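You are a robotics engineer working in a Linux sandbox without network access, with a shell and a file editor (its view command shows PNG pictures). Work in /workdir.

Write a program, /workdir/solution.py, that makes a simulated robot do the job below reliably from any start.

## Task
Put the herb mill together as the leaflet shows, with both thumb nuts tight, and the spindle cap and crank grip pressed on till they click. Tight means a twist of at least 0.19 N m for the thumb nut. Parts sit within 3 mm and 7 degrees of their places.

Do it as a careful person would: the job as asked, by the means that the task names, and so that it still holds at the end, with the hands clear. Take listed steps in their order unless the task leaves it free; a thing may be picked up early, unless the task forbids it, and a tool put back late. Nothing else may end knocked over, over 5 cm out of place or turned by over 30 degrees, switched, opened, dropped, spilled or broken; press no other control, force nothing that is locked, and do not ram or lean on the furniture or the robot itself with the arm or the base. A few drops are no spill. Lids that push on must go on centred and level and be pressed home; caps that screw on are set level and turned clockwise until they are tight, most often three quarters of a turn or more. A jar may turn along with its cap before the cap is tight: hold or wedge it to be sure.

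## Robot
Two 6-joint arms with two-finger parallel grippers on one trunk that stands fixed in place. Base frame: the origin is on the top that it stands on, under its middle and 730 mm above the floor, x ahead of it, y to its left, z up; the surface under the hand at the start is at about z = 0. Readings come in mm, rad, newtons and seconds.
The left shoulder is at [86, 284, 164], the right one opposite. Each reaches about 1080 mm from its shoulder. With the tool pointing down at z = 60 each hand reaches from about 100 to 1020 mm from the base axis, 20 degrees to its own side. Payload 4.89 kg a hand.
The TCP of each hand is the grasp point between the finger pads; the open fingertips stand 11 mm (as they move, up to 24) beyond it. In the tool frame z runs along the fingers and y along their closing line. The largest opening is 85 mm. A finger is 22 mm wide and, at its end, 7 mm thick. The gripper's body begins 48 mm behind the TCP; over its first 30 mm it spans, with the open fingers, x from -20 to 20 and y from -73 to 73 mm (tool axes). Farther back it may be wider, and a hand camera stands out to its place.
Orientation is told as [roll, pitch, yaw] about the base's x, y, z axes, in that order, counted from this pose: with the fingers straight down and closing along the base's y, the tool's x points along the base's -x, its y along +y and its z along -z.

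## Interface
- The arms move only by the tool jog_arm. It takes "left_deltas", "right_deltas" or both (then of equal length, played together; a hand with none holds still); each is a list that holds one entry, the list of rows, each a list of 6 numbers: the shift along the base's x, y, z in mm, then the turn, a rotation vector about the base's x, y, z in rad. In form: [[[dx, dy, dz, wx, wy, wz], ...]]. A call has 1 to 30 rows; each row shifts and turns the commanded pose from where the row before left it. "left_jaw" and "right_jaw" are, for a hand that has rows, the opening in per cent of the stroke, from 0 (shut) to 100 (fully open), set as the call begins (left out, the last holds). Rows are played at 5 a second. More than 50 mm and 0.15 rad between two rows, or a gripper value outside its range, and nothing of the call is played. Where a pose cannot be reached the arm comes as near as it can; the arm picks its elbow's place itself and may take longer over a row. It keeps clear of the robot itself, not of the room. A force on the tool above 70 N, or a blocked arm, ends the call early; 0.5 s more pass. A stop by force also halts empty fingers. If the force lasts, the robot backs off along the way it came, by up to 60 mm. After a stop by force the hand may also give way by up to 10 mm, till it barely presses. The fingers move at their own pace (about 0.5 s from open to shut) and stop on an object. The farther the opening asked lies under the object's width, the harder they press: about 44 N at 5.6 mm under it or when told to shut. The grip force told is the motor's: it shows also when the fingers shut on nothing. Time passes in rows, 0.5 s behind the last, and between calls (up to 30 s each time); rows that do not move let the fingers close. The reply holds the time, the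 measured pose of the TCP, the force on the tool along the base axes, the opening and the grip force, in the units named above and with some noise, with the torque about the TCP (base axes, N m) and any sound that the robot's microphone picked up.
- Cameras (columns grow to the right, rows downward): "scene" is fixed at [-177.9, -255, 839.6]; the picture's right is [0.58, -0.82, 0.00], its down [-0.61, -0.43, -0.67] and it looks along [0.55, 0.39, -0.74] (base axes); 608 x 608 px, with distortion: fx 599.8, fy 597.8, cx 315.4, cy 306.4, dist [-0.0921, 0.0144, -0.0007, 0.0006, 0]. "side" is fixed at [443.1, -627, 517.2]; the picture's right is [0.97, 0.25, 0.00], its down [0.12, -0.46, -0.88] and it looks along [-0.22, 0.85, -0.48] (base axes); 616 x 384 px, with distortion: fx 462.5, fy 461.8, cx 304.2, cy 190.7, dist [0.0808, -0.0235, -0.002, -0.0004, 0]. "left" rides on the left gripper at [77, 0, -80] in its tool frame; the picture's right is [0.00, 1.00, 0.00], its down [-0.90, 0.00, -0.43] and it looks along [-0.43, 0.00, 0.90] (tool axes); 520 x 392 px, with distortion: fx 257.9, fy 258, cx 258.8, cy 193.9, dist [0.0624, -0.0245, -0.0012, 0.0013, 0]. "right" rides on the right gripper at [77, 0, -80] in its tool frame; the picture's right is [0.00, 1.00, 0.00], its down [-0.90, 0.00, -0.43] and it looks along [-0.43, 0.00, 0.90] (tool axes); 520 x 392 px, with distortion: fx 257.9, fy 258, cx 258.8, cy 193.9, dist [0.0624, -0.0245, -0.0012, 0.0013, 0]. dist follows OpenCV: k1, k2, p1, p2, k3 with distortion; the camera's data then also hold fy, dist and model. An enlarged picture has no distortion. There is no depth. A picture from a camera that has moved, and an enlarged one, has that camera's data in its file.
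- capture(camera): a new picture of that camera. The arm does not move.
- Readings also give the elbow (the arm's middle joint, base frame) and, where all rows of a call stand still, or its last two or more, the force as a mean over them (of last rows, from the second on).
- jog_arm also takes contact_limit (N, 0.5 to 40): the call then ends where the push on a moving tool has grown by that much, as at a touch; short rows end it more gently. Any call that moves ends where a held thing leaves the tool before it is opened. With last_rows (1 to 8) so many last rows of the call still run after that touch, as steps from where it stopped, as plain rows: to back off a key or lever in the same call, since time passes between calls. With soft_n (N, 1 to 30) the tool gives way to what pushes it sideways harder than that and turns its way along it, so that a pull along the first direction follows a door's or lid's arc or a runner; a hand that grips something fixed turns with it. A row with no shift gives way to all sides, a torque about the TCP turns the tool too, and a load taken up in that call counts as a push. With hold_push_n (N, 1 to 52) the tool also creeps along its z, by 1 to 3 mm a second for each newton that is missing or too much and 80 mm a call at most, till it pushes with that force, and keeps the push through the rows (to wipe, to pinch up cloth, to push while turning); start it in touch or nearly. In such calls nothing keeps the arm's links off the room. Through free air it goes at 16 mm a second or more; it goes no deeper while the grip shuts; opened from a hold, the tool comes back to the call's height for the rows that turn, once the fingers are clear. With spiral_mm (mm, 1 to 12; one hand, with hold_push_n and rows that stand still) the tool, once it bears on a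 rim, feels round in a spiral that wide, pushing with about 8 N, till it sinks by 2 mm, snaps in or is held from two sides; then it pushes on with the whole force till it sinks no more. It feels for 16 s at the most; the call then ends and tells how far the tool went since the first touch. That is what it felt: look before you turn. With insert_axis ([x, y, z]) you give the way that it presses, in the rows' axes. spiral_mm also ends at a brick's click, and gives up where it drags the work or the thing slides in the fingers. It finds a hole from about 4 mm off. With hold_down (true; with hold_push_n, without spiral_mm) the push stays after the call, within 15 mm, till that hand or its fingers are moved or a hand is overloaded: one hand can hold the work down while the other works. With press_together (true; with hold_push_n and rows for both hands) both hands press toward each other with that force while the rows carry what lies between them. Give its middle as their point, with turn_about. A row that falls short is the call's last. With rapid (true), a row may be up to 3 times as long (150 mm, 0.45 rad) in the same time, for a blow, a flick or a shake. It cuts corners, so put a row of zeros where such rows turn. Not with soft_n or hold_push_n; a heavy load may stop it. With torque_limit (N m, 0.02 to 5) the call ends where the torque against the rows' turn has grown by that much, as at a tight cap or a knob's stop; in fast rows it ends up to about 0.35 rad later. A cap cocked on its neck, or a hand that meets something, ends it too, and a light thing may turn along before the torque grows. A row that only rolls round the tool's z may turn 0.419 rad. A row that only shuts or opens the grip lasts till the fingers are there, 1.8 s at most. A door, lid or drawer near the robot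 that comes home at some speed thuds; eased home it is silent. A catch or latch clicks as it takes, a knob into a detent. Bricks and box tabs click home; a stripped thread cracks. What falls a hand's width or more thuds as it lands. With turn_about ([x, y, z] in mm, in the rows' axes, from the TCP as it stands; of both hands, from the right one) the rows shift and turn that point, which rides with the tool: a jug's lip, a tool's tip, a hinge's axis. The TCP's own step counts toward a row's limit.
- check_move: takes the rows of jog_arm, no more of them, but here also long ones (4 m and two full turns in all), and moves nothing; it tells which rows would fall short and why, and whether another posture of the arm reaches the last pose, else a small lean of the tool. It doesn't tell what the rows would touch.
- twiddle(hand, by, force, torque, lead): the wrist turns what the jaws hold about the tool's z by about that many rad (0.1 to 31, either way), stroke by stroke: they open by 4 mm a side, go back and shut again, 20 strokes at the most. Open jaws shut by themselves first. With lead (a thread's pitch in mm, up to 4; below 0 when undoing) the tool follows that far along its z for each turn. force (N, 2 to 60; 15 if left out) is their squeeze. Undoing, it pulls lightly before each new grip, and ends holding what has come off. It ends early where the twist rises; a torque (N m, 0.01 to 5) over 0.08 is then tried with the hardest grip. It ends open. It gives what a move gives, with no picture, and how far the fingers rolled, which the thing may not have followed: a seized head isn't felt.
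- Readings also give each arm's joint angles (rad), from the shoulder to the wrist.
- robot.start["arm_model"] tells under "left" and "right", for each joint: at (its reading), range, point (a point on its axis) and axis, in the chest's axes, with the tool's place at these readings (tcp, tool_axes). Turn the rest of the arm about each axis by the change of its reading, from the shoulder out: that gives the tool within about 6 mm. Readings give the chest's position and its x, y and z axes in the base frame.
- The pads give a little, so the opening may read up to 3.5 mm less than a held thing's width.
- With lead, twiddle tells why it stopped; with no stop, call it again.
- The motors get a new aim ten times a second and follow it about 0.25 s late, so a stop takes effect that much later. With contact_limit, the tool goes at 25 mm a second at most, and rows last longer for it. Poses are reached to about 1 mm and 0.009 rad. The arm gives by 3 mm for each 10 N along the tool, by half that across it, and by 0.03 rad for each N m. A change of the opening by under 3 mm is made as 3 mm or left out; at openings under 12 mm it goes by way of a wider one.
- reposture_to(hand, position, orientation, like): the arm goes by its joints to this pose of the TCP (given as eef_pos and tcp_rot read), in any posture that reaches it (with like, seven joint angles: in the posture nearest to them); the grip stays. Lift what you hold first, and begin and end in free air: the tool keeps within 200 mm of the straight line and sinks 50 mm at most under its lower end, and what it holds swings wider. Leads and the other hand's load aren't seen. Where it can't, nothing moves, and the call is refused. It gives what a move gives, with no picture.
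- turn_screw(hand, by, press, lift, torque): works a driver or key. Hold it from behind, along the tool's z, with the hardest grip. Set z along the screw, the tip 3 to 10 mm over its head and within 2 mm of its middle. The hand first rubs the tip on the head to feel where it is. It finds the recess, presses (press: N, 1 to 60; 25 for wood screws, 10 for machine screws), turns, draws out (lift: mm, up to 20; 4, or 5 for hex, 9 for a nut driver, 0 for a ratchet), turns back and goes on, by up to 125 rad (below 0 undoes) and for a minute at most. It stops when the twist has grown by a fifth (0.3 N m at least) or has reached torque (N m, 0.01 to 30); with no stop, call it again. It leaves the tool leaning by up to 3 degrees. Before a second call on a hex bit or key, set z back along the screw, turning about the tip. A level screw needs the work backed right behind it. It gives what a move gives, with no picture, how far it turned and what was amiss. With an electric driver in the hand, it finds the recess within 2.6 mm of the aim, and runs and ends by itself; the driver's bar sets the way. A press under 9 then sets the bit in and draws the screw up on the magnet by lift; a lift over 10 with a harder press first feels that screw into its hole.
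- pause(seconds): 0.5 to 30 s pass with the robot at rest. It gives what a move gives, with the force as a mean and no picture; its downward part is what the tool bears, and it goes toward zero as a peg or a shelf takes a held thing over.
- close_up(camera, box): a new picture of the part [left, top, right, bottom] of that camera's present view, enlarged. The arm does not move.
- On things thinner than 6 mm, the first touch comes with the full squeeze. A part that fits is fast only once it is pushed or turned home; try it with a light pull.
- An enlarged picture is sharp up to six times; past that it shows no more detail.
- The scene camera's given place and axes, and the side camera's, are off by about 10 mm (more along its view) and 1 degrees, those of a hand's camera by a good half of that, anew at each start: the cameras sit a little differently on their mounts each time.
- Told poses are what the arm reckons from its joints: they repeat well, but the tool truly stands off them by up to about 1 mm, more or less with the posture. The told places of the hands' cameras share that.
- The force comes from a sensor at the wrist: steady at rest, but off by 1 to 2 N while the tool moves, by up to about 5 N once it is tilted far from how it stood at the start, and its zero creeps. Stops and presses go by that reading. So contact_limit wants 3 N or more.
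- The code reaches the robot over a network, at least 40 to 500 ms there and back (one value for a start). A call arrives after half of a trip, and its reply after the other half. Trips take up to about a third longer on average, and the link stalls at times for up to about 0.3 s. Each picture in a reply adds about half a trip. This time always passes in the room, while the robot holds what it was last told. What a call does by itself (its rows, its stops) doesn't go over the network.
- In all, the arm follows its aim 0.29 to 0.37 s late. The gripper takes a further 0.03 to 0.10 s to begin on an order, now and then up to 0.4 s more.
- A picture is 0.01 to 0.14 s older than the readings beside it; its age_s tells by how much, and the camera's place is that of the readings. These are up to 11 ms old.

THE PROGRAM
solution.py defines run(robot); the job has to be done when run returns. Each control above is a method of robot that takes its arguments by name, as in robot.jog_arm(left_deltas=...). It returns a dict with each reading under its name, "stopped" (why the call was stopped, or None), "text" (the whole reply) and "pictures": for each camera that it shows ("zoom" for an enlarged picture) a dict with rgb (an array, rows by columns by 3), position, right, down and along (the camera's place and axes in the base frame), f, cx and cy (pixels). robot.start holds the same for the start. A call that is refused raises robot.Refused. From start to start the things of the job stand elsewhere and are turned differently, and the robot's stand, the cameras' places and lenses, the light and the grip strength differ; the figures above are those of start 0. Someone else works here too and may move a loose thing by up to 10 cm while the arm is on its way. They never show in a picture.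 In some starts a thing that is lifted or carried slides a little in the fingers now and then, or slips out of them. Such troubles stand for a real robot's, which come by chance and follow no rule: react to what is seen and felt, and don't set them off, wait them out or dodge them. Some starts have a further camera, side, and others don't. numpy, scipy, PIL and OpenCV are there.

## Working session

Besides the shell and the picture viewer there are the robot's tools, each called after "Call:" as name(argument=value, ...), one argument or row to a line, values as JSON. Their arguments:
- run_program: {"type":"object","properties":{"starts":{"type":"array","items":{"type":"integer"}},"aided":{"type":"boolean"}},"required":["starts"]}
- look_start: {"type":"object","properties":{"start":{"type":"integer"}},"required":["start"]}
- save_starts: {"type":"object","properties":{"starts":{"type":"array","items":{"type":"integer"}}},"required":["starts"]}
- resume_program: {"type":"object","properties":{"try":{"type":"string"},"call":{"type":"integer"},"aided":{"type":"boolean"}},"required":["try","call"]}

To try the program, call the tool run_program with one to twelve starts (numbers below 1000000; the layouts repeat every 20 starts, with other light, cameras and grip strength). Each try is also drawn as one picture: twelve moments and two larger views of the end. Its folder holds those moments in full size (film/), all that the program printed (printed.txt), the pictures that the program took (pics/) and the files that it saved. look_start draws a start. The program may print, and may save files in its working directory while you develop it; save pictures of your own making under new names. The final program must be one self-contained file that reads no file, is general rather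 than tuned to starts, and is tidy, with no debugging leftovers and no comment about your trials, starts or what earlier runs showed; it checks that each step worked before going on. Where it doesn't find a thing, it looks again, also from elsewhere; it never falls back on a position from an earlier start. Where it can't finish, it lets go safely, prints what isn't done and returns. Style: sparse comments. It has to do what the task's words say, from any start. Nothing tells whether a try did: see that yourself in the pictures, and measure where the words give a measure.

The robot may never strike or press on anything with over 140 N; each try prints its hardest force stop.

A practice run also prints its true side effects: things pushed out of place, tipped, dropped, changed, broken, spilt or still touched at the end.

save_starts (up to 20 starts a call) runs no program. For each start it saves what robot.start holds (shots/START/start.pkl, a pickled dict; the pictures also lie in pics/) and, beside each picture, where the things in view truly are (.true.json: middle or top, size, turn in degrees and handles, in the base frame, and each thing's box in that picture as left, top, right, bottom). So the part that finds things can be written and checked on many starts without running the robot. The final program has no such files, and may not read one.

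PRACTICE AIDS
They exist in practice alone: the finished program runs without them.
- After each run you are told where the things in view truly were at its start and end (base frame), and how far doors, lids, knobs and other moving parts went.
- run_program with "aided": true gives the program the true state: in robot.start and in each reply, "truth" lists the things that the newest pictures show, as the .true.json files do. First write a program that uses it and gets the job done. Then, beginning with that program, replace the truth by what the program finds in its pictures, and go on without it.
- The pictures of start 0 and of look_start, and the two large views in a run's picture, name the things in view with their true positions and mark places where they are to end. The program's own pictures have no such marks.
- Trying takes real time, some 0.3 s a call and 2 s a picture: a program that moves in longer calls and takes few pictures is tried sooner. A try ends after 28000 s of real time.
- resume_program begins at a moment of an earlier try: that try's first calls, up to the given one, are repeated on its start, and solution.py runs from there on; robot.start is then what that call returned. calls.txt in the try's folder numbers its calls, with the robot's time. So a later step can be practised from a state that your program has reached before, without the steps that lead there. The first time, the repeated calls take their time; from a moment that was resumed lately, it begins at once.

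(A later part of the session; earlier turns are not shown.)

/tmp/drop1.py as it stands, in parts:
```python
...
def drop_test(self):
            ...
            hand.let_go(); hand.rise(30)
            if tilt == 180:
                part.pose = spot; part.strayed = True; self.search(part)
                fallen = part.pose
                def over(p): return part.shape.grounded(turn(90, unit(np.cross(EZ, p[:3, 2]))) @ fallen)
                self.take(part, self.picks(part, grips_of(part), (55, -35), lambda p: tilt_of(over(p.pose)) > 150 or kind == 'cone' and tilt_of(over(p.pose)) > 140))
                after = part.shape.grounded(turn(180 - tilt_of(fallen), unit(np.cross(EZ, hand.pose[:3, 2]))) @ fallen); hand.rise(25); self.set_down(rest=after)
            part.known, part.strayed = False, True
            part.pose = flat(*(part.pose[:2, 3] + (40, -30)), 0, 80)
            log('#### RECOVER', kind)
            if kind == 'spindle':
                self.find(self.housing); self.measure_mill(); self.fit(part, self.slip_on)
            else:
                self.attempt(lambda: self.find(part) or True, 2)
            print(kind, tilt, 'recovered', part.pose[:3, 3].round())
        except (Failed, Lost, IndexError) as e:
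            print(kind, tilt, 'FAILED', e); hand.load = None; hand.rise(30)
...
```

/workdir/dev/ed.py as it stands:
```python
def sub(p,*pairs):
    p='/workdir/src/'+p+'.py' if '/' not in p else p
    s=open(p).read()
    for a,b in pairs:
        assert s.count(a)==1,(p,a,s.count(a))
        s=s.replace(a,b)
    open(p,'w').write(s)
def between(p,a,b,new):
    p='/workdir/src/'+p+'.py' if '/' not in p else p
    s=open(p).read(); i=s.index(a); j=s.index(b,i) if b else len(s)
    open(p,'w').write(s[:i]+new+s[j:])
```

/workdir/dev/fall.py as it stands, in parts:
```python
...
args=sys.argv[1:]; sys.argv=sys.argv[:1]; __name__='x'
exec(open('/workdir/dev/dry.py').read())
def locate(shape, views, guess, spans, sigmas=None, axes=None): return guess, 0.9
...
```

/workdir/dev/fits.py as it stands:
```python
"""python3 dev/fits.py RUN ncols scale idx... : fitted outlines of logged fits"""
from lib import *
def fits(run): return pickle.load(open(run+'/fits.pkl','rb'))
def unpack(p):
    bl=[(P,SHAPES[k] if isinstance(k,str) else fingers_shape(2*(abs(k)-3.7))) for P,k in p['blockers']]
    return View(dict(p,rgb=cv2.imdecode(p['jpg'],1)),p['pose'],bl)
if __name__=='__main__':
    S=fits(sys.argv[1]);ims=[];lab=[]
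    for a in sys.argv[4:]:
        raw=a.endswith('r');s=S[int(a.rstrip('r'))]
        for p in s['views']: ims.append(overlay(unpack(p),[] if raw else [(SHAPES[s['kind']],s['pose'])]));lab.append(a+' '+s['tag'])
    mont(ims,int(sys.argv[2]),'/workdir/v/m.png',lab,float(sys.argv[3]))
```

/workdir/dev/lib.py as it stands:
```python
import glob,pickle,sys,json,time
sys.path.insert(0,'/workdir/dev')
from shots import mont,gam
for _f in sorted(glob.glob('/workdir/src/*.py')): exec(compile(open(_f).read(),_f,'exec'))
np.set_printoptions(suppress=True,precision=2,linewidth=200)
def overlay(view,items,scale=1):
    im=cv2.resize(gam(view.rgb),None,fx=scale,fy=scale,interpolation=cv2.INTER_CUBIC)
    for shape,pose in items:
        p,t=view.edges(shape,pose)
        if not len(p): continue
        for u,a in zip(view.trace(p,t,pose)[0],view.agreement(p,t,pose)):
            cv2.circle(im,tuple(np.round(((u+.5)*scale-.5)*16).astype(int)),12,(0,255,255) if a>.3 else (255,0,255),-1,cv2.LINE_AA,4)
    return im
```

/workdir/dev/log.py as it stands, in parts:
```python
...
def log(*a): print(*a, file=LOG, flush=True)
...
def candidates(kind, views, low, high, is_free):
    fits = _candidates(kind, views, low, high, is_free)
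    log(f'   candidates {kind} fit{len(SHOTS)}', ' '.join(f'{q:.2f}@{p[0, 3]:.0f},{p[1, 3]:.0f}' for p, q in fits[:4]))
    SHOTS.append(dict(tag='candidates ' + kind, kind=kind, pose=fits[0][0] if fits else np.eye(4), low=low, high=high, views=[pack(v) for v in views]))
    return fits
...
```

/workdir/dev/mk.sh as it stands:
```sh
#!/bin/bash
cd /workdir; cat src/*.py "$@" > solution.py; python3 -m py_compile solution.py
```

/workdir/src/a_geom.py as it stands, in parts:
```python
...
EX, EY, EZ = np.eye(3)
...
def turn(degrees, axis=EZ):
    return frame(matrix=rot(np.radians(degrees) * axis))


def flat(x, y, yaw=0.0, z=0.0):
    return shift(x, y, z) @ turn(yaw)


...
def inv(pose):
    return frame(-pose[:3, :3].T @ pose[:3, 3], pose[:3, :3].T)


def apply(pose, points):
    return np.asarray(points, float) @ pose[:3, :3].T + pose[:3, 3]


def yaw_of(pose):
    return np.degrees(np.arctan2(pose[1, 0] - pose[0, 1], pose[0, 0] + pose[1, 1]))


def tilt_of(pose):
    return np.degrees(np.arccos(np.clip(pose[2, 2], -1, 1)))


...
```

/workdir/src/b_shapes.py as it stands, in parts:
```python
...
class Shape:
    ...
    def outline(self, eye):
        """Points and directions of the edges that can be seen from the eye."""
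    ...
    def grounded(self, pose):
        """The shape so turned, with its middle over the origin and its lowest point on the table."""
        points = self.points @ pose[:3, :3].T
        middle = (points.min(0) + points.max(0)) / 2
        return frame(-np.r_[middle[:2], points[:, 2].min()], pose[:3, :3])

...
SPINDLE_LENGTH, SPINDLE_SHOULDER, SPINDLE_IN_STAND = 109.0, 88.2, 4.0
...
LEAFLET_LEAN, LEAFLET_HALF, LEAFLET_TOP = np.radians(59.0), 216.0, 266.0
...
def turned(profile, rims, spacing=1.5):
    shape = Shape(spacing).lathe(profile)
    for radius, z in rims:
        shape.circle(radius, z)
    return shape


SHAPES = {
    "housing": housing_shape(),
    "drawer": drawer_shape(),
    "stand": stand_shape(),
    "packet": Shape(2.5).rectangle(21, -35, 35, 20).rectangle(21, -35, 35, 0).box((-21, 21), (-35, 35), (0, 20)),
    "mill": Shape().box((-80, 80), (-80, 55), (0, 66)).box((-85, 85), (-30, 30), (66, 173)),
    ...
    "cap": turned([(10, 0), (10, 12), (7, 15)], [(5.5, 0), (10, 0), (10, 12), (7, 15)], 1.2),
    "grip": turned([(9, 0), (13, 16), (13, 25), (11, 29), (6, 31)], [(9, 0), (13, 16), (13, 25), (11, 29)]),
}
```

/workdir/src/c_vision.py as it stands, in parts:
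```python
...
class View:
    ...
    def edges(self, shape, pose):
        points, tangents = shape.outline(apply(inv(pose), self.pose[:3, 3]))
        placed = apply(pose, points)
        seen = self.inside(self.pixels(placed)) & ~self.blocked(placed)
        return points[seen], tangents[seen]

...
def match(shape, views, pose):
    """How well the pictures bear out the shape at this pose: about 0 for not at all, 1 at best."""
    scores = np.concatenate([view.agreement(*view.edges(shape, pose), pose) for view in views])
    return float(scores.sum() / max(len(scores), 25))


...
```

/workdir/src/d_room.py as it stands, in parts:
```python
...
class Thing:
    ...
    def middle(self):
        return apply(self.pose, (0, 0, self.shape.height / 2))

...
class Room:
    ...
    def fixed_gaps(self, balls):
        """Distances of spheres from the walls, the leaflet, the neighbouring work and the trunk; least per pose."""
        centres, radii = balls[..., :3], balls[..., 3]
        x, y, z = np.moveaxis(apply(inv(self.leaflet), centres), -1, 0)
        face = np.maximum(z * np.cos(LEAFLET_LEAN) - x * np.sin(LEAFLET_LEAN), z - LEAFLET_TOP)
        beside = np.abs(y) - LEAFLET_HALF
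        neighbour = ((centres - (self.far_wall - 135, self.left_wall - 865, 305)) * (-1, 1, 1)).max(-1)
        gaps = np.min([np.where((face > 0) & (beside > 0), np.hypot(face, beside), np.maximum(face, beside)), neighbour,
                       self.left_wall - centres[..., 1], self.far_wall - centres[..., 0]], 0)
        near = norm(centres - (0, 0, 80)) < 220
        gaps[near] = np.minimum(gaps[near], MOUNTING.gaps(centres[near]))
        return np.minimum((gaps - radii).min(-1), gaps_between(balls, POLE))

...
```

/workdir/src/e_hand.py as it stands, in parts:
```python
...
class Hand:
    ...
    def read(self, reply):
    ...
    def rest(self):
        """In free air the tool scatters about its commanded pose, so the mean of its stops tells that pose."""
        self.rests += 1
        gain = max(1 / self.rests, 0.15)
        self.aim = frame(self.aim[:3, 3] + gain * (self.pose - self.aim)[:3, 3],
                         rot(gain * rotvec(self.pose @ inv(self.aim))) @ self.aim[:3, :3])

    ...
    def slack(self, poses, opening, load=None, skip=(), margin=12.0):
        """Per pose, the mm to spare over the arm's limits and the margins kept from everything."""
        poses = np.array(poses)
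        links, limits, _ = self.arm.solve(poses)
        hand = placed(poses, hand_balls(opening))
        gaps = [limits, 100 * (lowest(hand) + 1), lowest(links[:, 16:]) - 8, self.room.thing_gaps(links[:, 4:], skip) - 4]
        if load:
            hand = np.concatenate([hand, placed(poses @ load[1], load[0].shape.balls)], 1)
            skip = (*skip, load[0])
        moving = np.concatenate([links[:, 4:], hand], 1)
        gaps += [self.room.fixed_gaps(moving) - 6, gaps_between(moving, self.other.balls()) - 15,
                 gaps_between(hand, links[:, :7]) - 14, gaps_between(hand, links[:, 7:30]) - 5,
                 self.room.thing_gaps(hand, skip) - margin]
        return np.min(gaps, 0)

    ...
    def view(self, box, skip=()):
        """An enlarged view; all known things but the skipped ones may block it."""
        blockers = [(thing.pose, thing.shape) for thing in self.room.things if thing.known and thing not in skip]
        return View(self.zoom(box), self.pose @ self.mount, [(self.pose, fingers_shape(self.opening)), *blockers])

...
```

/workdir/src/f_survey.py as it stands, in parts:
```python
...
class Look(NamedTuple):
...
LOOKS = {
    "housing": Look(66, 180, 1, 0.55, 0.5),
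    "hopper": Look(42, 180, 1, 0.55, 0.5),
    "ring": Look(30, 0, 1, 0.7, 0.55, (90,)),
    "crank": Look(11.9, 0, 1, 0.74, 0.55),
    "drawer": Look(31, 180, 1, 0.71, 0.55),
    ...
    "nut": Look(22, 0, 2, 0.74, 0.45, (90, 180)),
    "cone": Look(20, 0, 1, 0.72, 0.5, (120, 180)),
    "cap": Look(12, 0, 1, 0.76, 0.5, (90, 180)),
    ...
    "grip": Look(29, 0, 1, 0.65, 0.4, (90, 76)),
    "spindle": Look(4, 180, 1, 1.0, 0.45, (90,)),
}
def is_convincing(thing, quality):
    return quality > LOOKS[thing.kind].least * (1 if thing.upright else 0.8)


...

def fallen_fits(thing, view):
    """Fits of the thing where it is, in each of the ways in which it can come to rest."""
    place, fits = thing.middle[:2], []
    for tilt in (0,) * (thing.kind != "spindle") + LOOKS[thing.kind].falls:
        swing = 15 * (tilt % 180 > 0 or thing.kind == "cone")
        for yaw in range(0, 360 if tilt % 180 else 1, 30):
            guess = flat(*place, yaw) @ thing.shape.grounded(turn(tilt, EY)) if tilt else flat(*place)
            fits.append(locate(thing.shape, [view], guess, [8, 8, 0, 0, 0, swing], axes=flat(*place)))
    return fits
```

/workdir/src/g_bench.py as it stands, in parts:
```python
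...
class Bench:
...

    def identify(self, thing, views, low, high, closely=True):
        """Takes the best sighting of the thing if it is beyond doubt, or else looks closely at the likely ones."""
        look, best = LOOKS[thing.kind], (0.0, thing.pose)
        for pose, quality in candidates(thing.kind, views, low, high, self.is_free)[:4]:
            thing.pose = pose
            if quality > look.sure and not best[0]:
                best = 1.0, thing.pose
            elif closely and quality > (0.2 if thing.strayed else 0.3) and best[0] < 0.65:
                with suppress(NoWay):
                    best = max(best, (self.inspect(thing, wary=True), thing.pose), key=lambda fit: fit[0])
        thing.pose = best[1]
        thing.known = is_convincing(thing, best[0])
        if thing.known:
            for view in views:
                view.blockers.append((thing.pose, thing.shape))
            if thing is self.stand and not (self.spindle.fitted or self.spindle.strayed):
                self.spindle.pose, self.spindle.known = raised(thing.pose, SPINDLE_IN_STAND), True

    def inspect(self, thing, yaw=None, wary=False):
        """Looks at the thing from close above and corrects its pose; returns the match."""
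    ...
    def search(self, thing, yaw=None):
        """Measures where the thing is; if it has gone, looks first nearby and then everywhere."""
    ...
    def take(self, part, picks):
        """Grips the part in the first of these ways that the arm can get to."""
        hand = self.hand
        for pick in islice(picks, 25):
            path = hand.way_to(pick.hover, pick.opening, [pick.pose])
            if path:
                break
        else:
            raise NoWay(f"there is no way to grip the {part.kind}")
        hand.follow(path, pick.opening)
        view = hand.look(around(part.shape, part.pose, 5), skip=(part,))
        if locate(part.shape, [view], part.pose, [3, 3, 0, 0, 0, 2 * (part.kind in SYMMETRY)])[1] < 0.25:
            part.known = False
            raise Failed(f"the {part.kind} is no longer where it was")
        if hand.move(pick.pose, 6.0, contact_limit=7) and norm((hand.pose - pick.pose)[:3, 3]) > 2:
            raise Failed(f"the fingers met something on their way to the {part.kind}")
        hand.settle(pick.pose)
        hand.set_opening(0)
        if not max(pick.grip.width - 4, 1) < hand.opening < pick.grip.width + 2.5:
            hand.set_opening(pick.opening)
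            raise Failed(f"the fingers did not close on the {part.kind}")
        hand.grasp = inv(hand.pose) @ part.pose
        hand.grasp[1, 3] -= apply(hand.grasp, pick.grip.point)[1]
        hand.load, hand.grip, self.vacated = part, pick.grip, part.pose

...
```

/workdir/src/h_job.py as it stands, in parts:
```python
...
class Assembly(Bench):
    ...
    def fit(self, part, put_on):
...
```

```bash
cd /workdir && python3 - <<'E'
import sys; sys.path.insert(0,'/workdir/dev')
from ed import *
sub('d_room',('- x * np.sin(LEAFLET_LEAN), z','- x * np.sin(LEAFLET_LEAN) - 6, z'))
sub('e_hand',('self.room.fixed_gaps(moving) - 6,','self.room.fixed_gaps(moving) - max(margin, 6),'))
E
sed -n '/#### DROP spring/,$p' runs/040_start16/log.txt | grep -v "settle<\|go_and_see<\|inspect<identify\|follow<travel<go_and\|overview\|let_go\|rise<" | cut -c1-170 | sed -n 8,125p; python3 dev/fits.py runs/040_start16 3 0.8 23 45 45r 94 94r
```

```text
spots 10 3
#698 t1013 follow<travel<drop_test l [209.5  56.4  53.3] [  0.  55. 165.] w15.1 g45 F[2. 0. 4.]   
      TRUTH spring [230.0, 51.0, 42.0] yaw -105.0 tilt 90 z [31.0, 53.0]
#699 t1015 drop_test<run<run l [209.5  56.1  23.4] [  0.  55. 165.] w15.1 g44 F[3. 0. 6.]   
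      TRUTH spring [230.0, 51.0, 12.0] yaw -105.0 tilt 90 z [1.0, 23.0]
      TRUTH spring [230.0, 54.0, 7.0] yaw -105.0 tilt 90 z [-3.0, 17.0]
#### RECOVER spring
   candidates spring fit133 0.65@233,53 0.47@396,-31 0.39@347,-106 0.32@225,40
   fit134 fallen spring 0.44@237,53,t90,y166 0.42@237,53,t90,y163 0.42@226,56,t90,y-17 0.38@225,57,t90,y-24
   fit138 fallen spring 0.33@404,-26,t90,y-108 0.32@390,-22,t90,y-109 0.30@392,-34,t90,y72 0.28@388,-33,t90,y72
   fit142 fallen spring 0.42@349,-104,t90,y149 0.39@347,-104,t90,y-31 0.39@337,-107,t90,y46 0.39@339,-108,t90,y47
   fit146 fallen spring 0.26@224,50,t90,y-18 0.25@234,46,t90,y160 0.23@236,47,t90,y174 0.23@236,44,t90,y136
   fit150 fallen spring 0.43@225,57,t90,y-24 0.42@224,55,t90,y-7 0.42@236,52,t90,y156 0.39@233,54,t0,y0
== stand_up spring
#730 t1058 follow<take<stand_up l [235.   52.5  51.5] [  0.  -0. -24.] w31.2 g0 F[-0.  0.  0.]  left_jaw=36.2 
   fit151 take<stand_up spring q0.38 d[-0.  -0.3 -0.9  0.   0.  -0. ] at [224.2  56.7   7.4] yaw -24.1
#732 t1060 take<stand_up<find l [234.9  52.7  25.9] [  0.  -0. -24.] w31.2 g0 F[0. 0. 1.]  contact_limit=7 
#733 t1062 set_opening<take<stand_up l [234.7  52.7  26. ] [  0.  -0. -24.] w13.9 g45 F[0. 0. 0.]  left_jaw=0 
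      TRUTH spring [230.0, 55.0, 9.0] yaw -117.0 tilt 91 z [-1.0, 19.0]
      TRUTH spring [230.0, 55.0, 35.0] yaw -117.0 tilt 91 z [24.0, 45.0]
== set_down 
#736 t1067 follow<travel<set_down l [231.7  46.2  58.1] [  0.  -0. -69.] w13.9 g45 F[ 1.  0. -0.]   
      TRUTH spring [230.0, 51.0, 42.0] yaw -161.0 tilt 91 z [31.0, 52.0]
#737 t1071 set_down<stand_up<find l [231.8  46.3  24.7] [  0.  -0. -69.] w13.9 g45 F[-0.  0.  1.]  contact_limit=4 stopped in row 12 (left hand): TOUCH
      TRUTH spring [230.0, 51.0, 8.0] yaw -161.0 tilt 91 z [-2.0, 18.0]
   fit152 fallen spring 0.35@234,45,t90,y113 0.34@228,54,t90,y-64 0.34@233,44,t90,y107 0.33@230,56,t90,y-74
   candidates spring fit153 0.48@370,48 0.34@241,54 0.29@268,114 0.16@336,-95
   fit154 fallen spring 0.39@363,45,t90,y-103 0.30@372,40,t90,y72 0.28@372,40,t90,y73 0.28@367,55,t90,y-108
   fit158 fallen spring 0.40@232,57,t90,y-65 0.38@236,46,t90,y114 0.32@235,45,t90,y102 0.29@233,57,t90,y-77
   fit162 fallen spring 0.10@260,127,t90,y-79 0.10@272,102,t90,y50 0.10@261,124,t90,y-24 0.10@272,119,t90,y159
   fit166 fallen spring 0.42@234,45,t90,y115 0.36@230,56,t90,y-73 0.36@229,55,t90,y-65 0.32@233,45,t90,y103
== stand_up spring
#768 t1110 follow<take<stand_up l [230.3  54.7  51.8] [ -0.   0. -65.] w30.8 g0 F[0. 0. 0.]  left_jaw=36.2 
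   fit167 take<stand_up spring q0.43 d[ 0.   1.   0.7 -0.   0.   0. ] at [232.9  45.1   7.4] yaw 114.9
#770 t1112 take<stand_up<find l [230.4  54.5  25.7] [ -0.   0. -65.] w30.8 g0 F[0. 0. 0.]  contact_limit=7 
#774 t1118 set_opening<take<stand_up l [230.5  54.4  25.9] [ -0.   0. -65.] w13.9 g45 F[0. 0. 0.]  left_jaw=0 
      TRUTH spring [232.0, 52.0, 7.0] yaw -157.0 tilt 90 z [-3.0, 17.0]
      TRUTH spring [231.0, 52.0, 32.0] yaw -157.0 tilt 90 z [22.0, 42.0]
== set_down 
#777 t1124 follow<travel<set_down l [226.1  52.1  57.6] [ -0.  -0. -21.] w13.9 g45 F[ 1.  0. -0.]   
      TRUTH spring [229.0, 51.0, 39.0] yaw -113.0 tilt 91 z [29.0, 49.0]
#778 t1128 set_down<stand_up<find l [226.   51.9  25.7] [  0.  -0. -21.] w13.9 g44 F[0. 0. 1.]  contact_limit=4 stopped in row 12 (left hand): TOUCH
      TRUTH spring [229.0, 51.0, 7.0] yaw -112.0 tilt 90 z [-3.0, 17.0]
   fit168 fallen spring 0.46@224,52,t90,y-15 0.44@225,53,t90,y-21 0.43@233,50,t90,y164 0.40@234,48,t90,y151
== stand_up spring
#786 t1139 follow<take<stand_up l [233.9  49.4  50.9] [  0.  -0. -15.] w30.8 g0 F[ 0. -0.  0.]  left_jaw=36.2 
   fit169 take<stand_up spring q0.44 d[-0.   0.2 -0.2 -0.   0.   0. ] at [223.4  52.5   7.4] yaw -15.1
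#788 t1141 take<stand_up<find l [233.9  50.   25.6] [  0.  -0. -15.] w30.8 g0 F[0. 0. 0.]  contact_limit=7 
#789 t1143 set_opening<take<stand_up l [233.8  49.9  25.5] [  0.  -0. -15.] w13.9 g45 F[0. 0. 0.]  left_jaw=0 
      TRUTH spring [231.0, 51.0, 7.0] yaw -105.0 tilt 90 z [-3.0, 17.0]
      TRUTH spring [230.0, 51.0, 33.0] yaw -105.0 tilt 90 z [23.0, 43.0]
== set_down 
#792 t1148 follow<travel<set_down l [232.7  45.9  56.8] [  0.  -0. -60.] w13.9 g44 F[-0.  0. -0.]   
      TRUTH spring [231.0, 49.0, 39.0] yaw -150.0 tilt 90 z [29.0, 49.0]
#793 t1152 set_down<stand_up<find l [232.7  45.8  24.9] [  0.  -0. -60.] w13.9 g45 F[ 0. -0.  1.]  contact_limit=4 stopped in row 12 (left hand): TOUCH
      TRUTH spring [231.0, 49.0, 7.0] yaw -150.0 tilt 90 z [-3.0, 17.0]
   fit170 fallen spring 0.39@228,53,t90,y-56 0.36@235,44,t90,y123 0.28@233,43,t90,y106 0.27@229,52,t0,y0
== stand_up spring
#801 t1163 follow<take<stand_up l [241.6  33.2  48.6] [ -0.  45. -57.] w30.8 g0 F[-2. -1. -1.]  left_jaw=36.2 
   fit171 take<stand_up spring q0.43 d[-0.   0.5 -1.   0.   0.   0. ] at [228.2  53.8   7.4] yaw -56.5
#803 t1166 take<stand_up<find l [241.2  33.3  24.6] [  0.  45. -56.] w30.8 g0 F[-3.  0.  4.]  contact_limit=7 
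#807 t1172 set_opening<take<stand_up l [242.2  32.8  25.3] [  0.  45. -56.] w13.9 g45 F[-2. -2.  7.]  left_jaw=0 
      TRUTH spring [232.0, 50.0, 7.0] yaw -153.0 tilt 91 z [-3.0, 17.0]
      TRUTH spring [231.0, 51.0, 30.0] yaw -153.0 tilt 91 z [20.0, 40.0]
== set_down 
#810 t1181 follow<travel<set_down l [226.9  33.6  53.8] [  0. -45.  78.] w13.9 g45 F[-1. -1.  0.]   
      TRUTH spring [230.0, 51.0, 34.0] yaw -78.0 tilt 175 z [27.0, 40.0]
#811 t1182 follow<travel<set_down l [226.9  33.5  53.9] [  0. -45.  78.] w13.9 g45 F[-1. -1.  0.]   
#812 t1185 set_down<stand_up<find l [227.2  33.4  26.4] [  0. -45.  78.] w13.9 g45 F[-1. -1.  1.]  contact_limit=4 stopped in row 12 (left hand): TOUCH
      TRUTH spring [231.0, 51.0, 7.0] yaw -78.0 tilt 178 z [0.0, 13.0]
   fit172 fallen spring 0.85@230,51,t0,y0 0.38@228,56,t90,y-37 0.36@228,57,t90,y-45 0.35@237,49,t90,y143
#### DROP nut 180
   fit173 inspect<see nut q0.66 d[-0.5  0.2  0.   0.   0.   0. ] at [208.6 -25.2   0. ] yaw 0.0
#825 t1206 follow<take<drop_test l [220.7  -7.9  63.7] [   0.  -26. -133.] w40.8 g0 F[ 0.  1. -0.]  left_jaw=47.9 
#826 t1210 follow<take<drop_test l [219.  -29.2  56.5] [ -0. -35. 150.] w40.8 g0 F[-2.  1. -1.]  left_jaw=47.9 
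   fit174 take<drop_test nut q0.61 d[-0.6  0.   0.   0.   0.   0. ] at [208.  -25.2   0. ] yaw 0.0
#828 t1213 take<drop_test<run l [219.2 -29.6  26.6] [ -0. -35. 150.] w40.8 g0 F[-2.  0. -1.]  contact_limit=7 
#832 t1218 set_opening<take<drop_test l [218.1 -29.6  26.4] [  0. -35. 150.] w24.4 g45 F[-1.  0. -1.]  left_jaw=0 
#### DROP spindle 90
   fit175 inspect<see stand q0.92 d[ 0.1 -0.3  0.   0.   0.   0.5] at [410.  289.1   0. ] yaw 13.2
#841 t1239 follow<take<drop_test l [418.  283.1 144.9] [  0. -35. 148.] w24.0 g0 F[-2.  0. -2.]  left_jaw=28.2 
   fit176 take<drop_test spindle q0.87 d[-1.3  0.6  0.   0.   0.  -0.1] at [408.6 289.4   4. ] yaw 13.1
#843 t1242 take<drop_test<run l [418.2 283.3  99.7] [  0. -35. 148.] w24.0 g0 F[-1.  0. -1.]  contact_limit=7 
#847 t1248 set_opening<take<drop_test l [418.2 283.3  99.8] [  0. -35. 149.] w7.9 g45 F[-2. -0. -0.]  left_jaw=0 
spots 10 6
#850 t1258 follow<travel<drop_test l [250.7 267.2 107.9] [  0.  21. -19.] w7.9 g45 F[-0.  0. -1.]   
#851 t1263 follow<travel<drop_test l [148.5 256.8  51.5] [   0.   55. -121.] w7.9 g45 F[-0. -1.  2.]   
#852 t1265 drop_test<run<run l [148.5 256.1  22.8] [   0.   56. -121.] w7.9 g45 F[-2.  1. 17.]   
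#### RECOVER spindle
   fit177 inspect<see housing q0.89 d[0.4 0.2 0.  0.  0.  0. ] at [398.1 160.4   0. ] yaw -89.9
   fit178 measure_mill<drop_test housing q0.87 d[ 0.  -0.3  0.   0.   0.  -0. ] at [397.9 160.3   0. ] yaw -89.9
== is_seated spindle
   fit179 measure_mill<is_seated housing q0.86 d[-0.1 -0.1  0.   0.   0.   0.1] at [397.8 160.4   0. ] yaw -89.8
   fit180 is_seated<fit spindle q0.02 d[ -0.5   0.6  -2.5   0.    0.2 -24.6] at [398.4 160.9  45.5] yaw -114.4
   fit181 is_seated<fit spindle q0.03 d[ -1.    0.9 -30.9   0.1   0.6 -24.6] at [398.7 161.4  46.1] yaw -114.4
   -> False
== slip_on spindle
   fit182 inspect<see stand q0.93 d[-0.5 -0.   0.   0.   0.  -0.1] at [409.5 289.    0. ] yaw 13.1
   fit183 inspect<see spindle q0.40 d[  0.4  -0.2   0.    0.    0.  -24.6] at [409.9 288.9   4. ] yaw -11.5
   candidates spindle fit184 0.49@393,226 0.39@480,166 0.28@381,286 0.24@451,75
   fit185 fallen spindle 0.49@375,332,t90,y-77 0.49@375,332,t90,y-77 0.39@399,228,t90,y103 0.38@399,232,t90,y103
   fit186 fallen spindle 0.10@506,157,t90,y90 0.09@506,267,t90,y-90 0.08@528,163,t90,y109 0.07@494,264,t90,y-72
   fit187 fallen spindle 0.11@402,325,t90,y-168 0.10@351,378,t90,y-101 0.09@354,379,t90,y-111 0.08@334,265,t90,y77
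   fit188 fallen spindle 0.69@454,192,t90,y-90 0.69@455,82,t90,y90 0.28@443,82,t90,y76 0.25@466,176,t90,y-104
   fit189 fallen spindle 0.78@454,90,t90,y90 0.69@454,192,t90,y-90 0.32@464,90,t90,y104 0.32@464,185,t90,y-104
!! slip_on: there is no way to grip the spindle
== slip_on spindle
   fit190 fallen spindle 0.77@454,92,t90,y90 0.76@453,204,t90,y-90 0.37@435,203,t90,y-76 0.33@464,93,t90,y103
!! slip_on: there is no way to grip the spindle
== slip_on spindle
   fit191 fallen spindle 0.77@454,92,t90,y90 0.76@453,208,t90,y-90 0.34@435,207,t90,y-76 0.33@464,98,t90,y104
!! slip_on: there is no way to grip the spindle
== slip_on spindle
   fit192 fallen spindle 0.78@454,91,t90,y90 0.76@453,201,t90,y-89 0.36@435,202,t90,y-76 0.33@464,192,t90,y-105
!! slip_on: there is no way to grip the spindle
== slip_on spindle
   fit193 fallen spindle 0.76@453,203,t90,y-90 0.76@454,92,t90,y90 0.33@436,204,t90,y-76 0.33@464,99,t90,y104
!! slip_on: there is no way to grip the spindle
```

View /workdir/v/m.png

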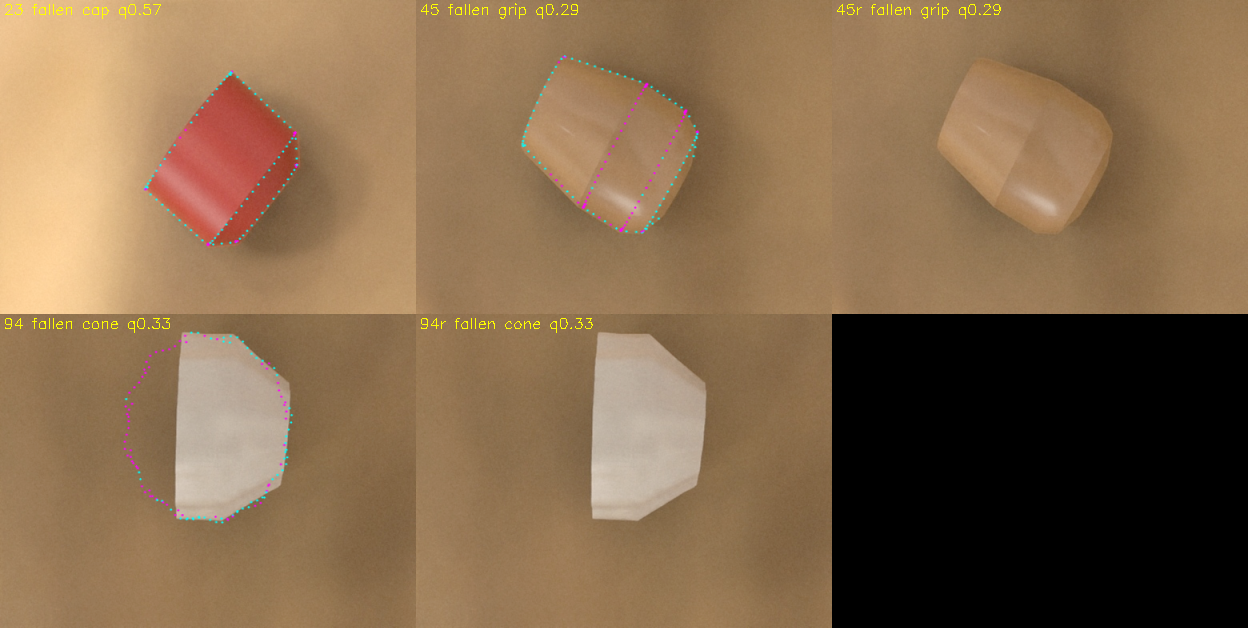

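```bash
cd /workdir && cat > /tmp/slips.py <<'E'
import glob,re
n=0
for f in sorted(glob.glob('/workdir/runs/0[23]*/log.txt')):
    L=open(f).read().split('\n'); run=f.split('/')[-2]
    if run>='033': continue
    n+=1
    for i,l in enumerate(L):
        if 'left the tool' in l:
            m=re.match(r'#\d+ (t\d+) (\S+) l (\[.*?\])',l)
            k=next((re.search(r'the (\w+) slipped',x) for x in L[i:i+8] if 'slipped' in x),None); k=k and k[1]
            T=[x.strip()[6:] for x in L[i:i+60] if f'TRUTH {k}' in x][:3]
            print(run,k,m[1],m[2],m[3],' | '.join(T))
print(n)
E
python3 /tmp/slips.py | cut -c1-260
```

```text
020_start6 None t862 settle<screw_on<fit [359.6 239.  144.9] 
029_start20 hopper t488 rise<lift<fetch [459.  -95.7  77.8] hopper [459.0, -96.0, 61.0] yaw -87.0 tilt 0 z [39.0, 82.0] | hopper [373.0, 121.0, 184.0] yaw -76.0 tilt 0 z [163.0, 205.0] | hopper [373.0, 120.0, 111.0] yaw -76.0 tilt 0 z [90.0, 132.0]
030_start23 cone t529 rise<lift<fetch [ 468.2 -128.8   64.9] cone [476.0, -129.0, 10.0] yaw -105.0 tilt 0 z [0.0, 20.0] | cone [477.0, -129.0, 49.0] yaw -105.0 tilt 0 z [39.0, 59.0] | cone [230.0, -71.0, 34.0] yaw -112.0 tilt 0 z [24.0, 44.0]
032_start28 ring t190 follow<travel<set_down [440.  282.7  68.9] ring [440.0, 288.0, 15.0] yaw -175.0 tilt 0 z [0.0, 30.0]
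032_start28 hopper t628 rise<lift<fetch [ 562.9 -194.7   77.3] hopper [561.0, -193.0, 21.0] yaw -180.0 tilt 0 z [0.0, 42.0] | hopper [561.0, -193.0, 60.0] yaw -180.0 tilt 0 z [39.0, 81.0] | hopper [412.0, 31.0, 184.0] yaw 93.0 tilt 0 z [163.0, 206.0]
032_start31 drawer t381 rise<lift<fetch [281.3 269.5  69.4] drawer [271.0, 277.0, 19.0] yaw 45.0 tilt 0 z [0.0, 38.0] | drawer [271.0, 277.0, 59.0] yaw 45.0 tilt 0 z [40.0, 78.0] | drawer [322.0, 12.0, 51.0] yaw -16.0 tilt 0 z [32.0, 70.0]
032_start34 nut t676 follow<travel<approach [226.3 -49.6 121. ] nut [67.0, -135.0, 13.0] yaw -163.0 tilt 90 z [-5.0, 30.0] | nut [-29.0, -165.0, 13.0] yaw 17.0 tilt 90 z [-5.0, 30.0] | nut [-37.0, -167.0, 13.0] yaw 17.0 tilt 90 z [-2.0, 27.0]
032_start43 nut t114 follow<travel<set_down [162.2 -11.8  86.5] nut [146.0, 30.0, 13.0] yaw 166.0 tilt 90 z [-2.0, 27.0]
032_start58 drawer t368 follow<travel<approach [180.8 -27.9  98.1] drawer [148.0, -85.0, 19.0] yaw 85.0 tilt 0 z [0.0, 38.0] | drawer [148.0, -85.0, 58.0] yaw 85.0 tilt 0 z [39.0, 77.0] | drawer [209.0, 204.0, 30.0] yaw 22.0 tilt 0 z [11.0, 49.0]
032_start58 None t1298 set_opening<regrip<screw_on [130.9 237.7 140.9] 
032_start58 crank t1417 follow<travel<approach [332.5  93.9 146.7] crank [391.0, 74.0, 10.0] yaw -148.0 tilt 0 z [0.0, 19.0] | crank [391.0, 74.0, 50.0] yaw -149.0 tilt 0 z [40.0, 59.0] | crank [356.0, 116.0, 41.0] yaw -135.0 tilt 0 z [31.0, 51.0]
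032_start58 cap t1590 follow<travel<approach [392.5 203.  103.5] cap [354.0, 158.0, 10.0] yaw 139.0 tilt 87 z [-4.0, 24.0] | cap [356.0, 157.0, 10.0] yaw 137.0 tilt 90 z [-4.0, 24.0]
40
```

```bash
cd /workdir && sed -n 1,110p src/b_shapes.py; grep -n "def spindle_shape" -A14 src/b_shapes.py;  grep -n "def cone_shape" -A12 src/b_shapes.py; python3 dev/fits.py runs/040_start16 4 0.6 134r 152r 168r 170r 142r 154r 189 185
```

```text
# ---------------------------------------------------------------- what things look like


class Shape:
    """A thing's visible edges, and the convex solids that hide edges and that the arms avoid."""

    def __init__(self, spacing=2.0):
        self.spacing = spacing
        self.points, self.tangents = np.zeros((0, 3)), np.zeros((0, 3))
        self.solids, self.cones, self.blocks, self.rims = [], [], [], []

    def add(self, points, tangents):
        self.points = np.r_[self.points, points]
        self.tangents = np.r_[self.tangents, np.broadcast_to(tangents, points.shape)]
        return self

    def line(self, start, end, least=3):
        start, end = np.array(start, float), np.array(end, float)
        count = max(least, int(norm(end - start) / self.spacing))
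        share = 0.04 + 0.92 * (np.arange(count)[:, None] + 0.5) / count
        return self.add(start + share * (end - start), unit(end - start))

    def polygon(self, corners, z):
        for start, end in zip(corners, corners[1:] + corners[:1]):
            self.line((*start, z), (*end, z))
        return self

    def rectangle(self, half_x, y0, y1, z):
        return self.polygon([(-half_x, y0), (half_x, y0), (half_x, y1), (-half_x, y1)], z)

    def circle(self, radius, z, x=0.0):
        self.rims.append((radius, z, x))
        out = spokes(max(17, int(2 * np.pi * radius / self.spacing)))
        return self.add(out * radius + (x, 0, z), np.cross(EZ, out))

    def fluted(self, radius, z, flutes, depth, phase):
        self.rims.append((radius, z, 0.0))
        out = spokes(7 * flutes)
        wave = flutes * (np.arctan2(out[:, 1:2], out[:, :1]) - np.radians(phase))
        along = np.cross(EZ, out) - out * flutes * depth * np.sin(wave)
        return self.add(out * radius * (1 + depth * np.cos(wave)) + (0, 0, z), unit(along))

    def box(self, xs, ys, zs):
        low, high = np.sort(np.array([xs, ys, zs], float)).T
        self.solids.append((np.r_[np.eye(3), -np.eye(3)], np.r_[high, -low]))
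        self.blocks.append([*(low + high) / 2, *(high - low) / 2, 0.0])
        return self

    def lathe(self, profile, x=0.0):
        """A turned body from (radius, height) pairs; its outline depends on the point of view."""
        out = spokes(20)
        for (r0, z0), (r1, z1) in zip(profile, profile[1:]):
            normals = unit(out - (r1 - r0) / (z1 - z0) * EZ)
            offsets = np.sum(normals * (out * r0 * 0.988 + (x, 0, z0)), 1)
            self.solids.append((np.r_[normals, [EZ, -EZ]], np.r_[offsets, z1 + 0.2, 0.2 - z0]))
            self.cones.append((x, r0, z0, r1, z1))
            self.blocks.append([x, 0, (z0 + z1) / 2, 0, 0, (z1 - z0) / 2, max(r0, r1)])
        return self

    def hides(self, points, eye):
        hidden = np.zeros(len(points), bool)
        for normals, offsets in self.solids:
            rate = (eye - points) @ normals.T
            cut = (offsets - 0.35 - points @ normals.T) / np.where(rate == 0, 1e-12, rate)
            enter = np.where(rate < 0, cut, 0).max(1).clip(0)
            hidden |= enter < np.where(rate >= 0, cut, 1).min(1).clip(None, 1)
        return hidden

    def outline(self, eye):
        """Points and directions of the edges that can be seen from the eye."""
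        edges = Shape(self.spacing).add(self.points, self.tangents)
        for x, r0, z0, r1, z1 in self.cones:
            dx, dy, dz = eye - (x, 0, z0)
            cosine = (r0 + (r1 - r0) / (z1 - z0) * dz) / max(np.hypot(dx, dy), 1e-6)
            if abs(cosine) < 0.85:
                for angle in np.arctan2(dy, dx) + np.array([-1, 1]) * np.arccos(cosine):
                    out = np.array([np.cos(angle), np.sin(angle), 0])
                    edges.line(out * r0 + (x, 0, z0), out * r1 + (x, 0, z1), 1)
        seen = ~self.hides(edges.points, eye)
        return edges.points[seen], edges.tangents[seen]

    def grounded(self, pose):
        """The shape so turned, with its middle over the origin and its lowest point on the table."""
        points = self.points @ pose[:3, :3].T
        middle = (points.min(0) + points.max(0)) / 2
        return frame(-np.r_[middle[:2], points[:, 2].min()], pose[:3, :3])

    @cached_property
    def height(self):
        return max(block[2] + block[5] for block in self.blocks)

    @cached_property
    def balls(self):
        """Spheres (x, y, z, radius) that roughly fill the shape."""
        balls = []
        for *centre, hx, hy, hz, radius in self.blocks:
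            half = np.array([hx + radius, hy + radius, hz])
            size = np.clip(half.min(), 3.0, 9.0)
            reach = np.maximum(half - size, 0)
            axes = [np.linspace(-r, r, int(np.ceil(r / 9)) + 1) for r in reach]
            grid = np.stack(np.meshgrid(*axes), -1).reshape(-1, 3)
            if radius:
                grid[:, :2] *= np.minimum(1, reach[0] / np.maximum(norm(grid[:, :2]), 1e-9))[:, None]
            balls.append(np.c_[grid + centre, np.full(len(grid), size)])
        return np.concatenate(balls)


STUD_X, STUD_TOP, PIN_X, PIN_TOP = 62.0, 104.0, 70.2, 19.0
BUSH_TOP, FRONT_Y, FLOOR_Z = 66.2, -44.8, 10.0
SPINDLE_LENGTH, SPINDLE_SHOULDER, SPINDLE_IN_STAND = 109.0, 88.2, 4.0
164:def spindle_shape():
165-    shape = Shape(3.0).lathe([(4, 0), (4, SPINDLE_SHOULDER)]).circle(4, SPINDLE_SHOULDER).circle(4, 0.5)
166-    shape.spacing = 0.5
167-    shape.rectangle(2.25, -2.25, 2.25, SPINDLE_LENGTH).rectangle(2.8, -2.8, 2.8, SPINDLE_LENGTH - 0.5)
168-    return shape.box((-2.8, 2.8), (-2.8, 2.8), (SPINDLE_SHOULDER, SPINDLE_LENGTH - 0.5))
169-
170-
171-def stand_shape():
172-    shape = Shape(2.5).rectangle(27.3, -27.3, 27.3, 30).rectangle(27.4, -27.4, 27.4, 0).circle(4.8, 30)
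173-    return shape.box((-27.4, 27.4), (-27.4, 27.4), (0, 30))
174-
175-
176-def hopper_shape():
177-    corners = [(74, -13), (74, 13), (60.2, 26.9), (-60.2, 26.9)]
178-    corners += [(-x, -y) for x, y in corners]
199:def cone_shape():
200-    shape = Shape(1.5).lathe([(15.2, 0), (15.2, 8), (8.4, 20)])
201-    for radius, z in ((15.46, 0), (15.46, 8), (8.63, 20), (4.26, 20)):
202-        shape.fluted(radius, z, 12, 0.038, -0.66 * z)
203-    return shape
204-
205-
206-def leaflet_shape():
207-    """The card's border and ruled lines; its origin is the middle of its lower edge."""
208-    shape, up = Shape(7.0), np.array([np.cos(LEAFLET_LEAN), 0, np.sin(LEAFLET_LEAN)])
209-    for height in (0, 93, 178, 263, 300):
210-        shape.line(height * up - 205 * EY, height * up + 205 * EY)
211-    for y in (-210, -100.5, 0, 100.5, 210):
```

View /workdir/v/m.png

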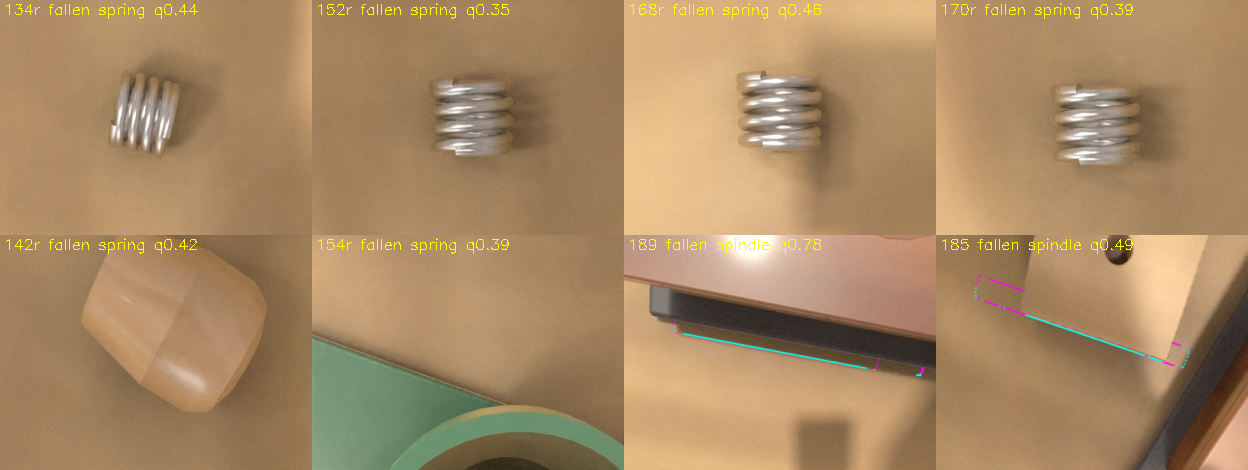

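```bash
cd /workdir && python3 - <<'E'
import sys; sys.path.insert(0,'/workdir/dev')
from ed import *
sub('b_shapes',('''    "grip": turned([(9, 0), (13, 16), (13, 25), (11, 29), (6, 31)], [(9, 0), (13, 16), (13, 25), (11, 29)]),
}
''','''    "grip": turned(GRIP_PROFILE, GRIP_PROFILE[:-1]),
}
LYING = {"spring": turned([(7, 1), (7, 11)], [(7, z) for z in (0.3, 3, 6, 9, 11.7)], 1.0),
         "grip": turned(GRIP_PROFILE, GRIP_PROFILE[::4], 1.2)}


def seen_as(kind, pose):
    """The shape that shows in pictures; some parts have other edges when they lie on their side."""
    return LYING[kind] if kind in LYING and tilt_of(pose) > 45 else SHAPES[kind]
'''),('''SPINDLE_LENGTH, SPINDLE_SHOULDER, SPINDLE_IN_STAND = 109.0, 88.2, 4.0
''','''SPINDLE_LENGTH, SPINDLE_SHOULDER, SPINDLE_IN_STAND = 109.0, 88.2, 4.0
GRIP_PROFILE = [(9, 0), (13, 16), (13, 25), (11, 29), (6, 31)]
'''))
between('f_survey','def fallen_fits(',None,'''def fallen_fits(thing, view):
    """Fits of the thing where it is, in each of the ways in which it can come to rest."""
    place, fits, kind = thing.middle[:2], [], thing.kind
    ahead = np.degrees(np.arctan2(thing.pose[1, 2], thing.pose[0, 2]))
    headings = ahead + (np.arange(-75, 90, 30) if kind in ("spring", "ring") else np.arange(0, 360, 30))
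    for tilt in (0,) * (kind != "spindle") + LOOKS[kind].falls:
        for yaw in headings if tilt % 180 else (0,):
            guess = flat(*place, yaw) @ thing.shape.grounded(turn(tilt, EY)) if tilt else flat(*place)
            shape, swing = seen_as(kind, guess), 15 * (tilt % 180 > 0 or kind == "cone")
            pose, quality = locate(shape, [view], guess, [8, 8, 0, 0, 0, swing], axes=flat(*place))
            in_sight = len(view.edges(shape, pose)[0]) / len(shape.outline(apply(inv(pose), view.pose[:3, 3]))[0])
            fits.append((pose, quality * min(in_sight + 0.15, 1)))
    return fits


''')
sub('f_survey',('0.72, 0.5, (120, 180))','0.72, 0.5, (90, 120, 180))'))
sub('g_bench',('if locate(part.shape, [view], part.pose, [3, 3,','if locate(seen_as(part.kind, part.pose), [view], part.pose, [3, 3,'))
E
cat > /tmp/ff.py <<'E'
import sys; sys.path.insert(0,'/workdir/dev')
from fits import *
S=fits(sys.argv[1]); ims=[];lab=[]
for i,s in enumerate(S):
    if s['tag'].startswith('fallen'):
        v=unpack(s['views'][0]); t=Thing(s['kind'],s['guess']); f=sorted(fallen_fits(t,v),key=lambda f:-f[1])
        t.pose=f[0][0]
        if f[0][1]>.3: print(i,s['tag'],'->',' '.join(f'{q:.2f}@{Thing(t.kind,p).middle[0]:.0f},{Thing(t.kind,p).middle[1]:.0f},t{tilt_of(p):.0f},y{yaw_of(p):.0f}' for p,q in f[:3]),flush=True)
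E
python3 /tmp/ff.py runs/040_start16
```

```text
23 fallen cap q0.57 -> 0.56@200,-102,t90,y-0 0.47@197,-102,t90,y180 0.29@202,-102,t180,y0
35 fallen cap q0.88 -> 0.87@120,-74,t180,y0 0.41@120,-74,t0,y0 0.22@120,-76,t90,y-89
38 fallen cap q0.89 -> 0.87@120,-74,t180,y0 0.37@120,-74,t0,y0 0.22@120,-72,t90,y59
41 fallen cap q0.94 -> 0.93@83,-139,t0,y0 0.62@83,-139,t180,y0 0.31@83,-141,t90,y-86
45 fallen grip q0.29 -> 0.67@351,-100,t90,y-30 0.59@351,-101,t76,y-28 0.37@351,-99,t90,y148
94 fallen cone q0.33 -> 0.42@411,404,t90,y-4 0.38@410,399,t90,y177 0.33@406,405,t180,y0
104 fallen grip q0.25 -> 0.33@411,405,t90,y82 0.31@407,408,t90,y170 0.31@412,405,t90,y-84
117 fallen grip q0.40 -> 0.42@406,405,t90,y176 0.41@410,405,t0,y0 0.39@411,405,t90,y82
125 fallen grip q0.21 -> 0.35@516,-247,t76,y110 0.35@514,-248,t76,y105 0.34@516,-244,t90,y7
134 fallen spring q0.44 -> 0.45@230,54,t90,y-14 0.36@234,54,t0,y0 0.36@227,55,t90,y3
146 fallen spring q0.26 -> 0.30@229,48,t90,y-9 0.27@231,48,t90,y1 0.26@232,48,t90,y-28
150 fallen spring q0.43 -> 0.43@231,55,t90,y164 0.42@230,54,t90,y165 0.31@233,53,t0,y0
152 fallen spring q0.35 -> 0.40@229,51,t90,y-70 0.39@229,51,t90,y-70 0.23@231,50,t0,y0
158 fallen spring q0.40 -> 0.44@232,52,t90,y-66 0.41@233,52,t90,y-61 0.27@234,49,t90,y92
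166 fallen spring q0.42 -> 0.45@231,52,t90,y-72 0.40@234,52,t90,y-62 0.26@231,49,t90,y-93
168 fallen spring q0.46 -> 0.44@229,51,t90,y164 0.40@230,50,t90,y159 0.31@232,50,t0,y0
170 fallen spring q0.39 -> 0.44@231,50,t90,y-61 0.42@232,48,t90,y-55 0.24@232,47,t0,y0
172 fallen spring q0.85 -> 0.85@230,51,t0,y0 0.27@232,55,t90,y-17 0.24@231,54,t90,y-40
185 fallen spindle q0.49 -> 0.35@387,281,t90,y-77 0.29@386,285,t90,y103 0.09@388,270,t90,y48
188 fallen spindle q0.69 -> 0.47@455,138,t90,y-90 0.46@455,136,t90,y90 0.38@455,137,t90,y93
189 fallen spindle q0.78 -> 0.51@453,145,t90,y90 0.47@455,138,t90,y-90 0.21@453,144,t90,y-104
190 fallen spindle q0.77 -> 0.51@454,147,t90,y90 0.50@454,152,t90,y-90 0.21@451,145,t90,y103
191 fallen spindle q0.77 -> 0.52@454,146,t90,y90 0.52@454,155,t90,y-89 0.20@451,144,t90,y-103
192 fallen spindle q0.78 -> 0.52@454,145,t90,y90 0.52@454,152,t90,y-90 0.22@451,139,t90,y-103
193 fallen spindle q0.76 -> 0.52@454,148,t90,y-90 0.51@454,149,t90,y90 0.23@454,143,t90,y-104
194 fallen spindle q0.78 -> 0.54@454,146,t90,y89 0.52@454,153,t90,y-90 0.20@455,155,t90,y75
```

```bash
cd /workdir && python3 - <<'E'
import sys; sys.path.insert(0,'/workdir/dev')
from ed import *
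sub('b_shapes',('''         "grip": turned(GRIP_PROFILE, GRIP_PROFILE[::4], 1.2)}''','''         "cone": turned([(15.6, 0), (15.6, 8), (8.6, 20)], [(15.6, 0), (8.6, 20)], 1.2),
         "grip": turned(GRIP_PROFILE, GRIP_PROFILE[::4], 1.2)}'''),
('if kind in LYING and tilt_of(pose) > 45','if kind in LYING and 45 < tilt_of(pose) < 150'))
sub('f_survey',('Look(4, 180, 1, 1.0, 0.45, (90,))','Look(4, 180, 1, 1.0, 0.7, (90,))'))
between('g_bench','    def identify(self, thing','        if thing.known:\n            for view in views','''    def identify(self, thing, views, low, high, closely=True):
        """Takes the best sighting of the thing if it is beyond doubt, or else looks closely at the likely ones."""
        best, likely, enough = (0.0, thing.pose), *((0.2, 0.55) if thing.strayed else (0.3, 0.65))
        for pose, quality in candidates(thing.kind, views, low, high, self.is_free)[:4]:
            thing.pose = pose
            if quality > LOOKS[thing.kind].sure and not best[0]:
                best = 1.0, thing.pose
            elif closely and quality > likely and best[0] < enough:
                with suppress(NoWay):
                    best = max(best, (self.inspect(thing, wary=True), thing.pose), key=lambda fit: fit[0])
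        thing.pose = best[1]
        thing.known = is_convincing(thing, best[0])
''')
E
python3 /tmp/ff.py runs/040_start16 | grep cone; (cat dev/drop.py; echo "PLAN = [('grip', 90), ('cone', 90), ('spring', 90), ('cap', 90), ('nut', 180), ('spindle', 90)]") > /tmp/drop1.py; sed -i 's/part.pose = flat(\*(part.pose\[:2, 3\] + (40, -30)), 0, 80)/part.pose = flat(*(spot[:2, 3] + (40, -30)), 0, 80)/' dev/drop.py /tmp/drop1.py; dev/mk.sh dev/log.py /tmp/drop1.py
```

```text
94 fallen cone q0.33 -> 0.71@411,405,t90,y-4 0.39@411,403,t90,y177 0.33@406,405,t180,y0
```

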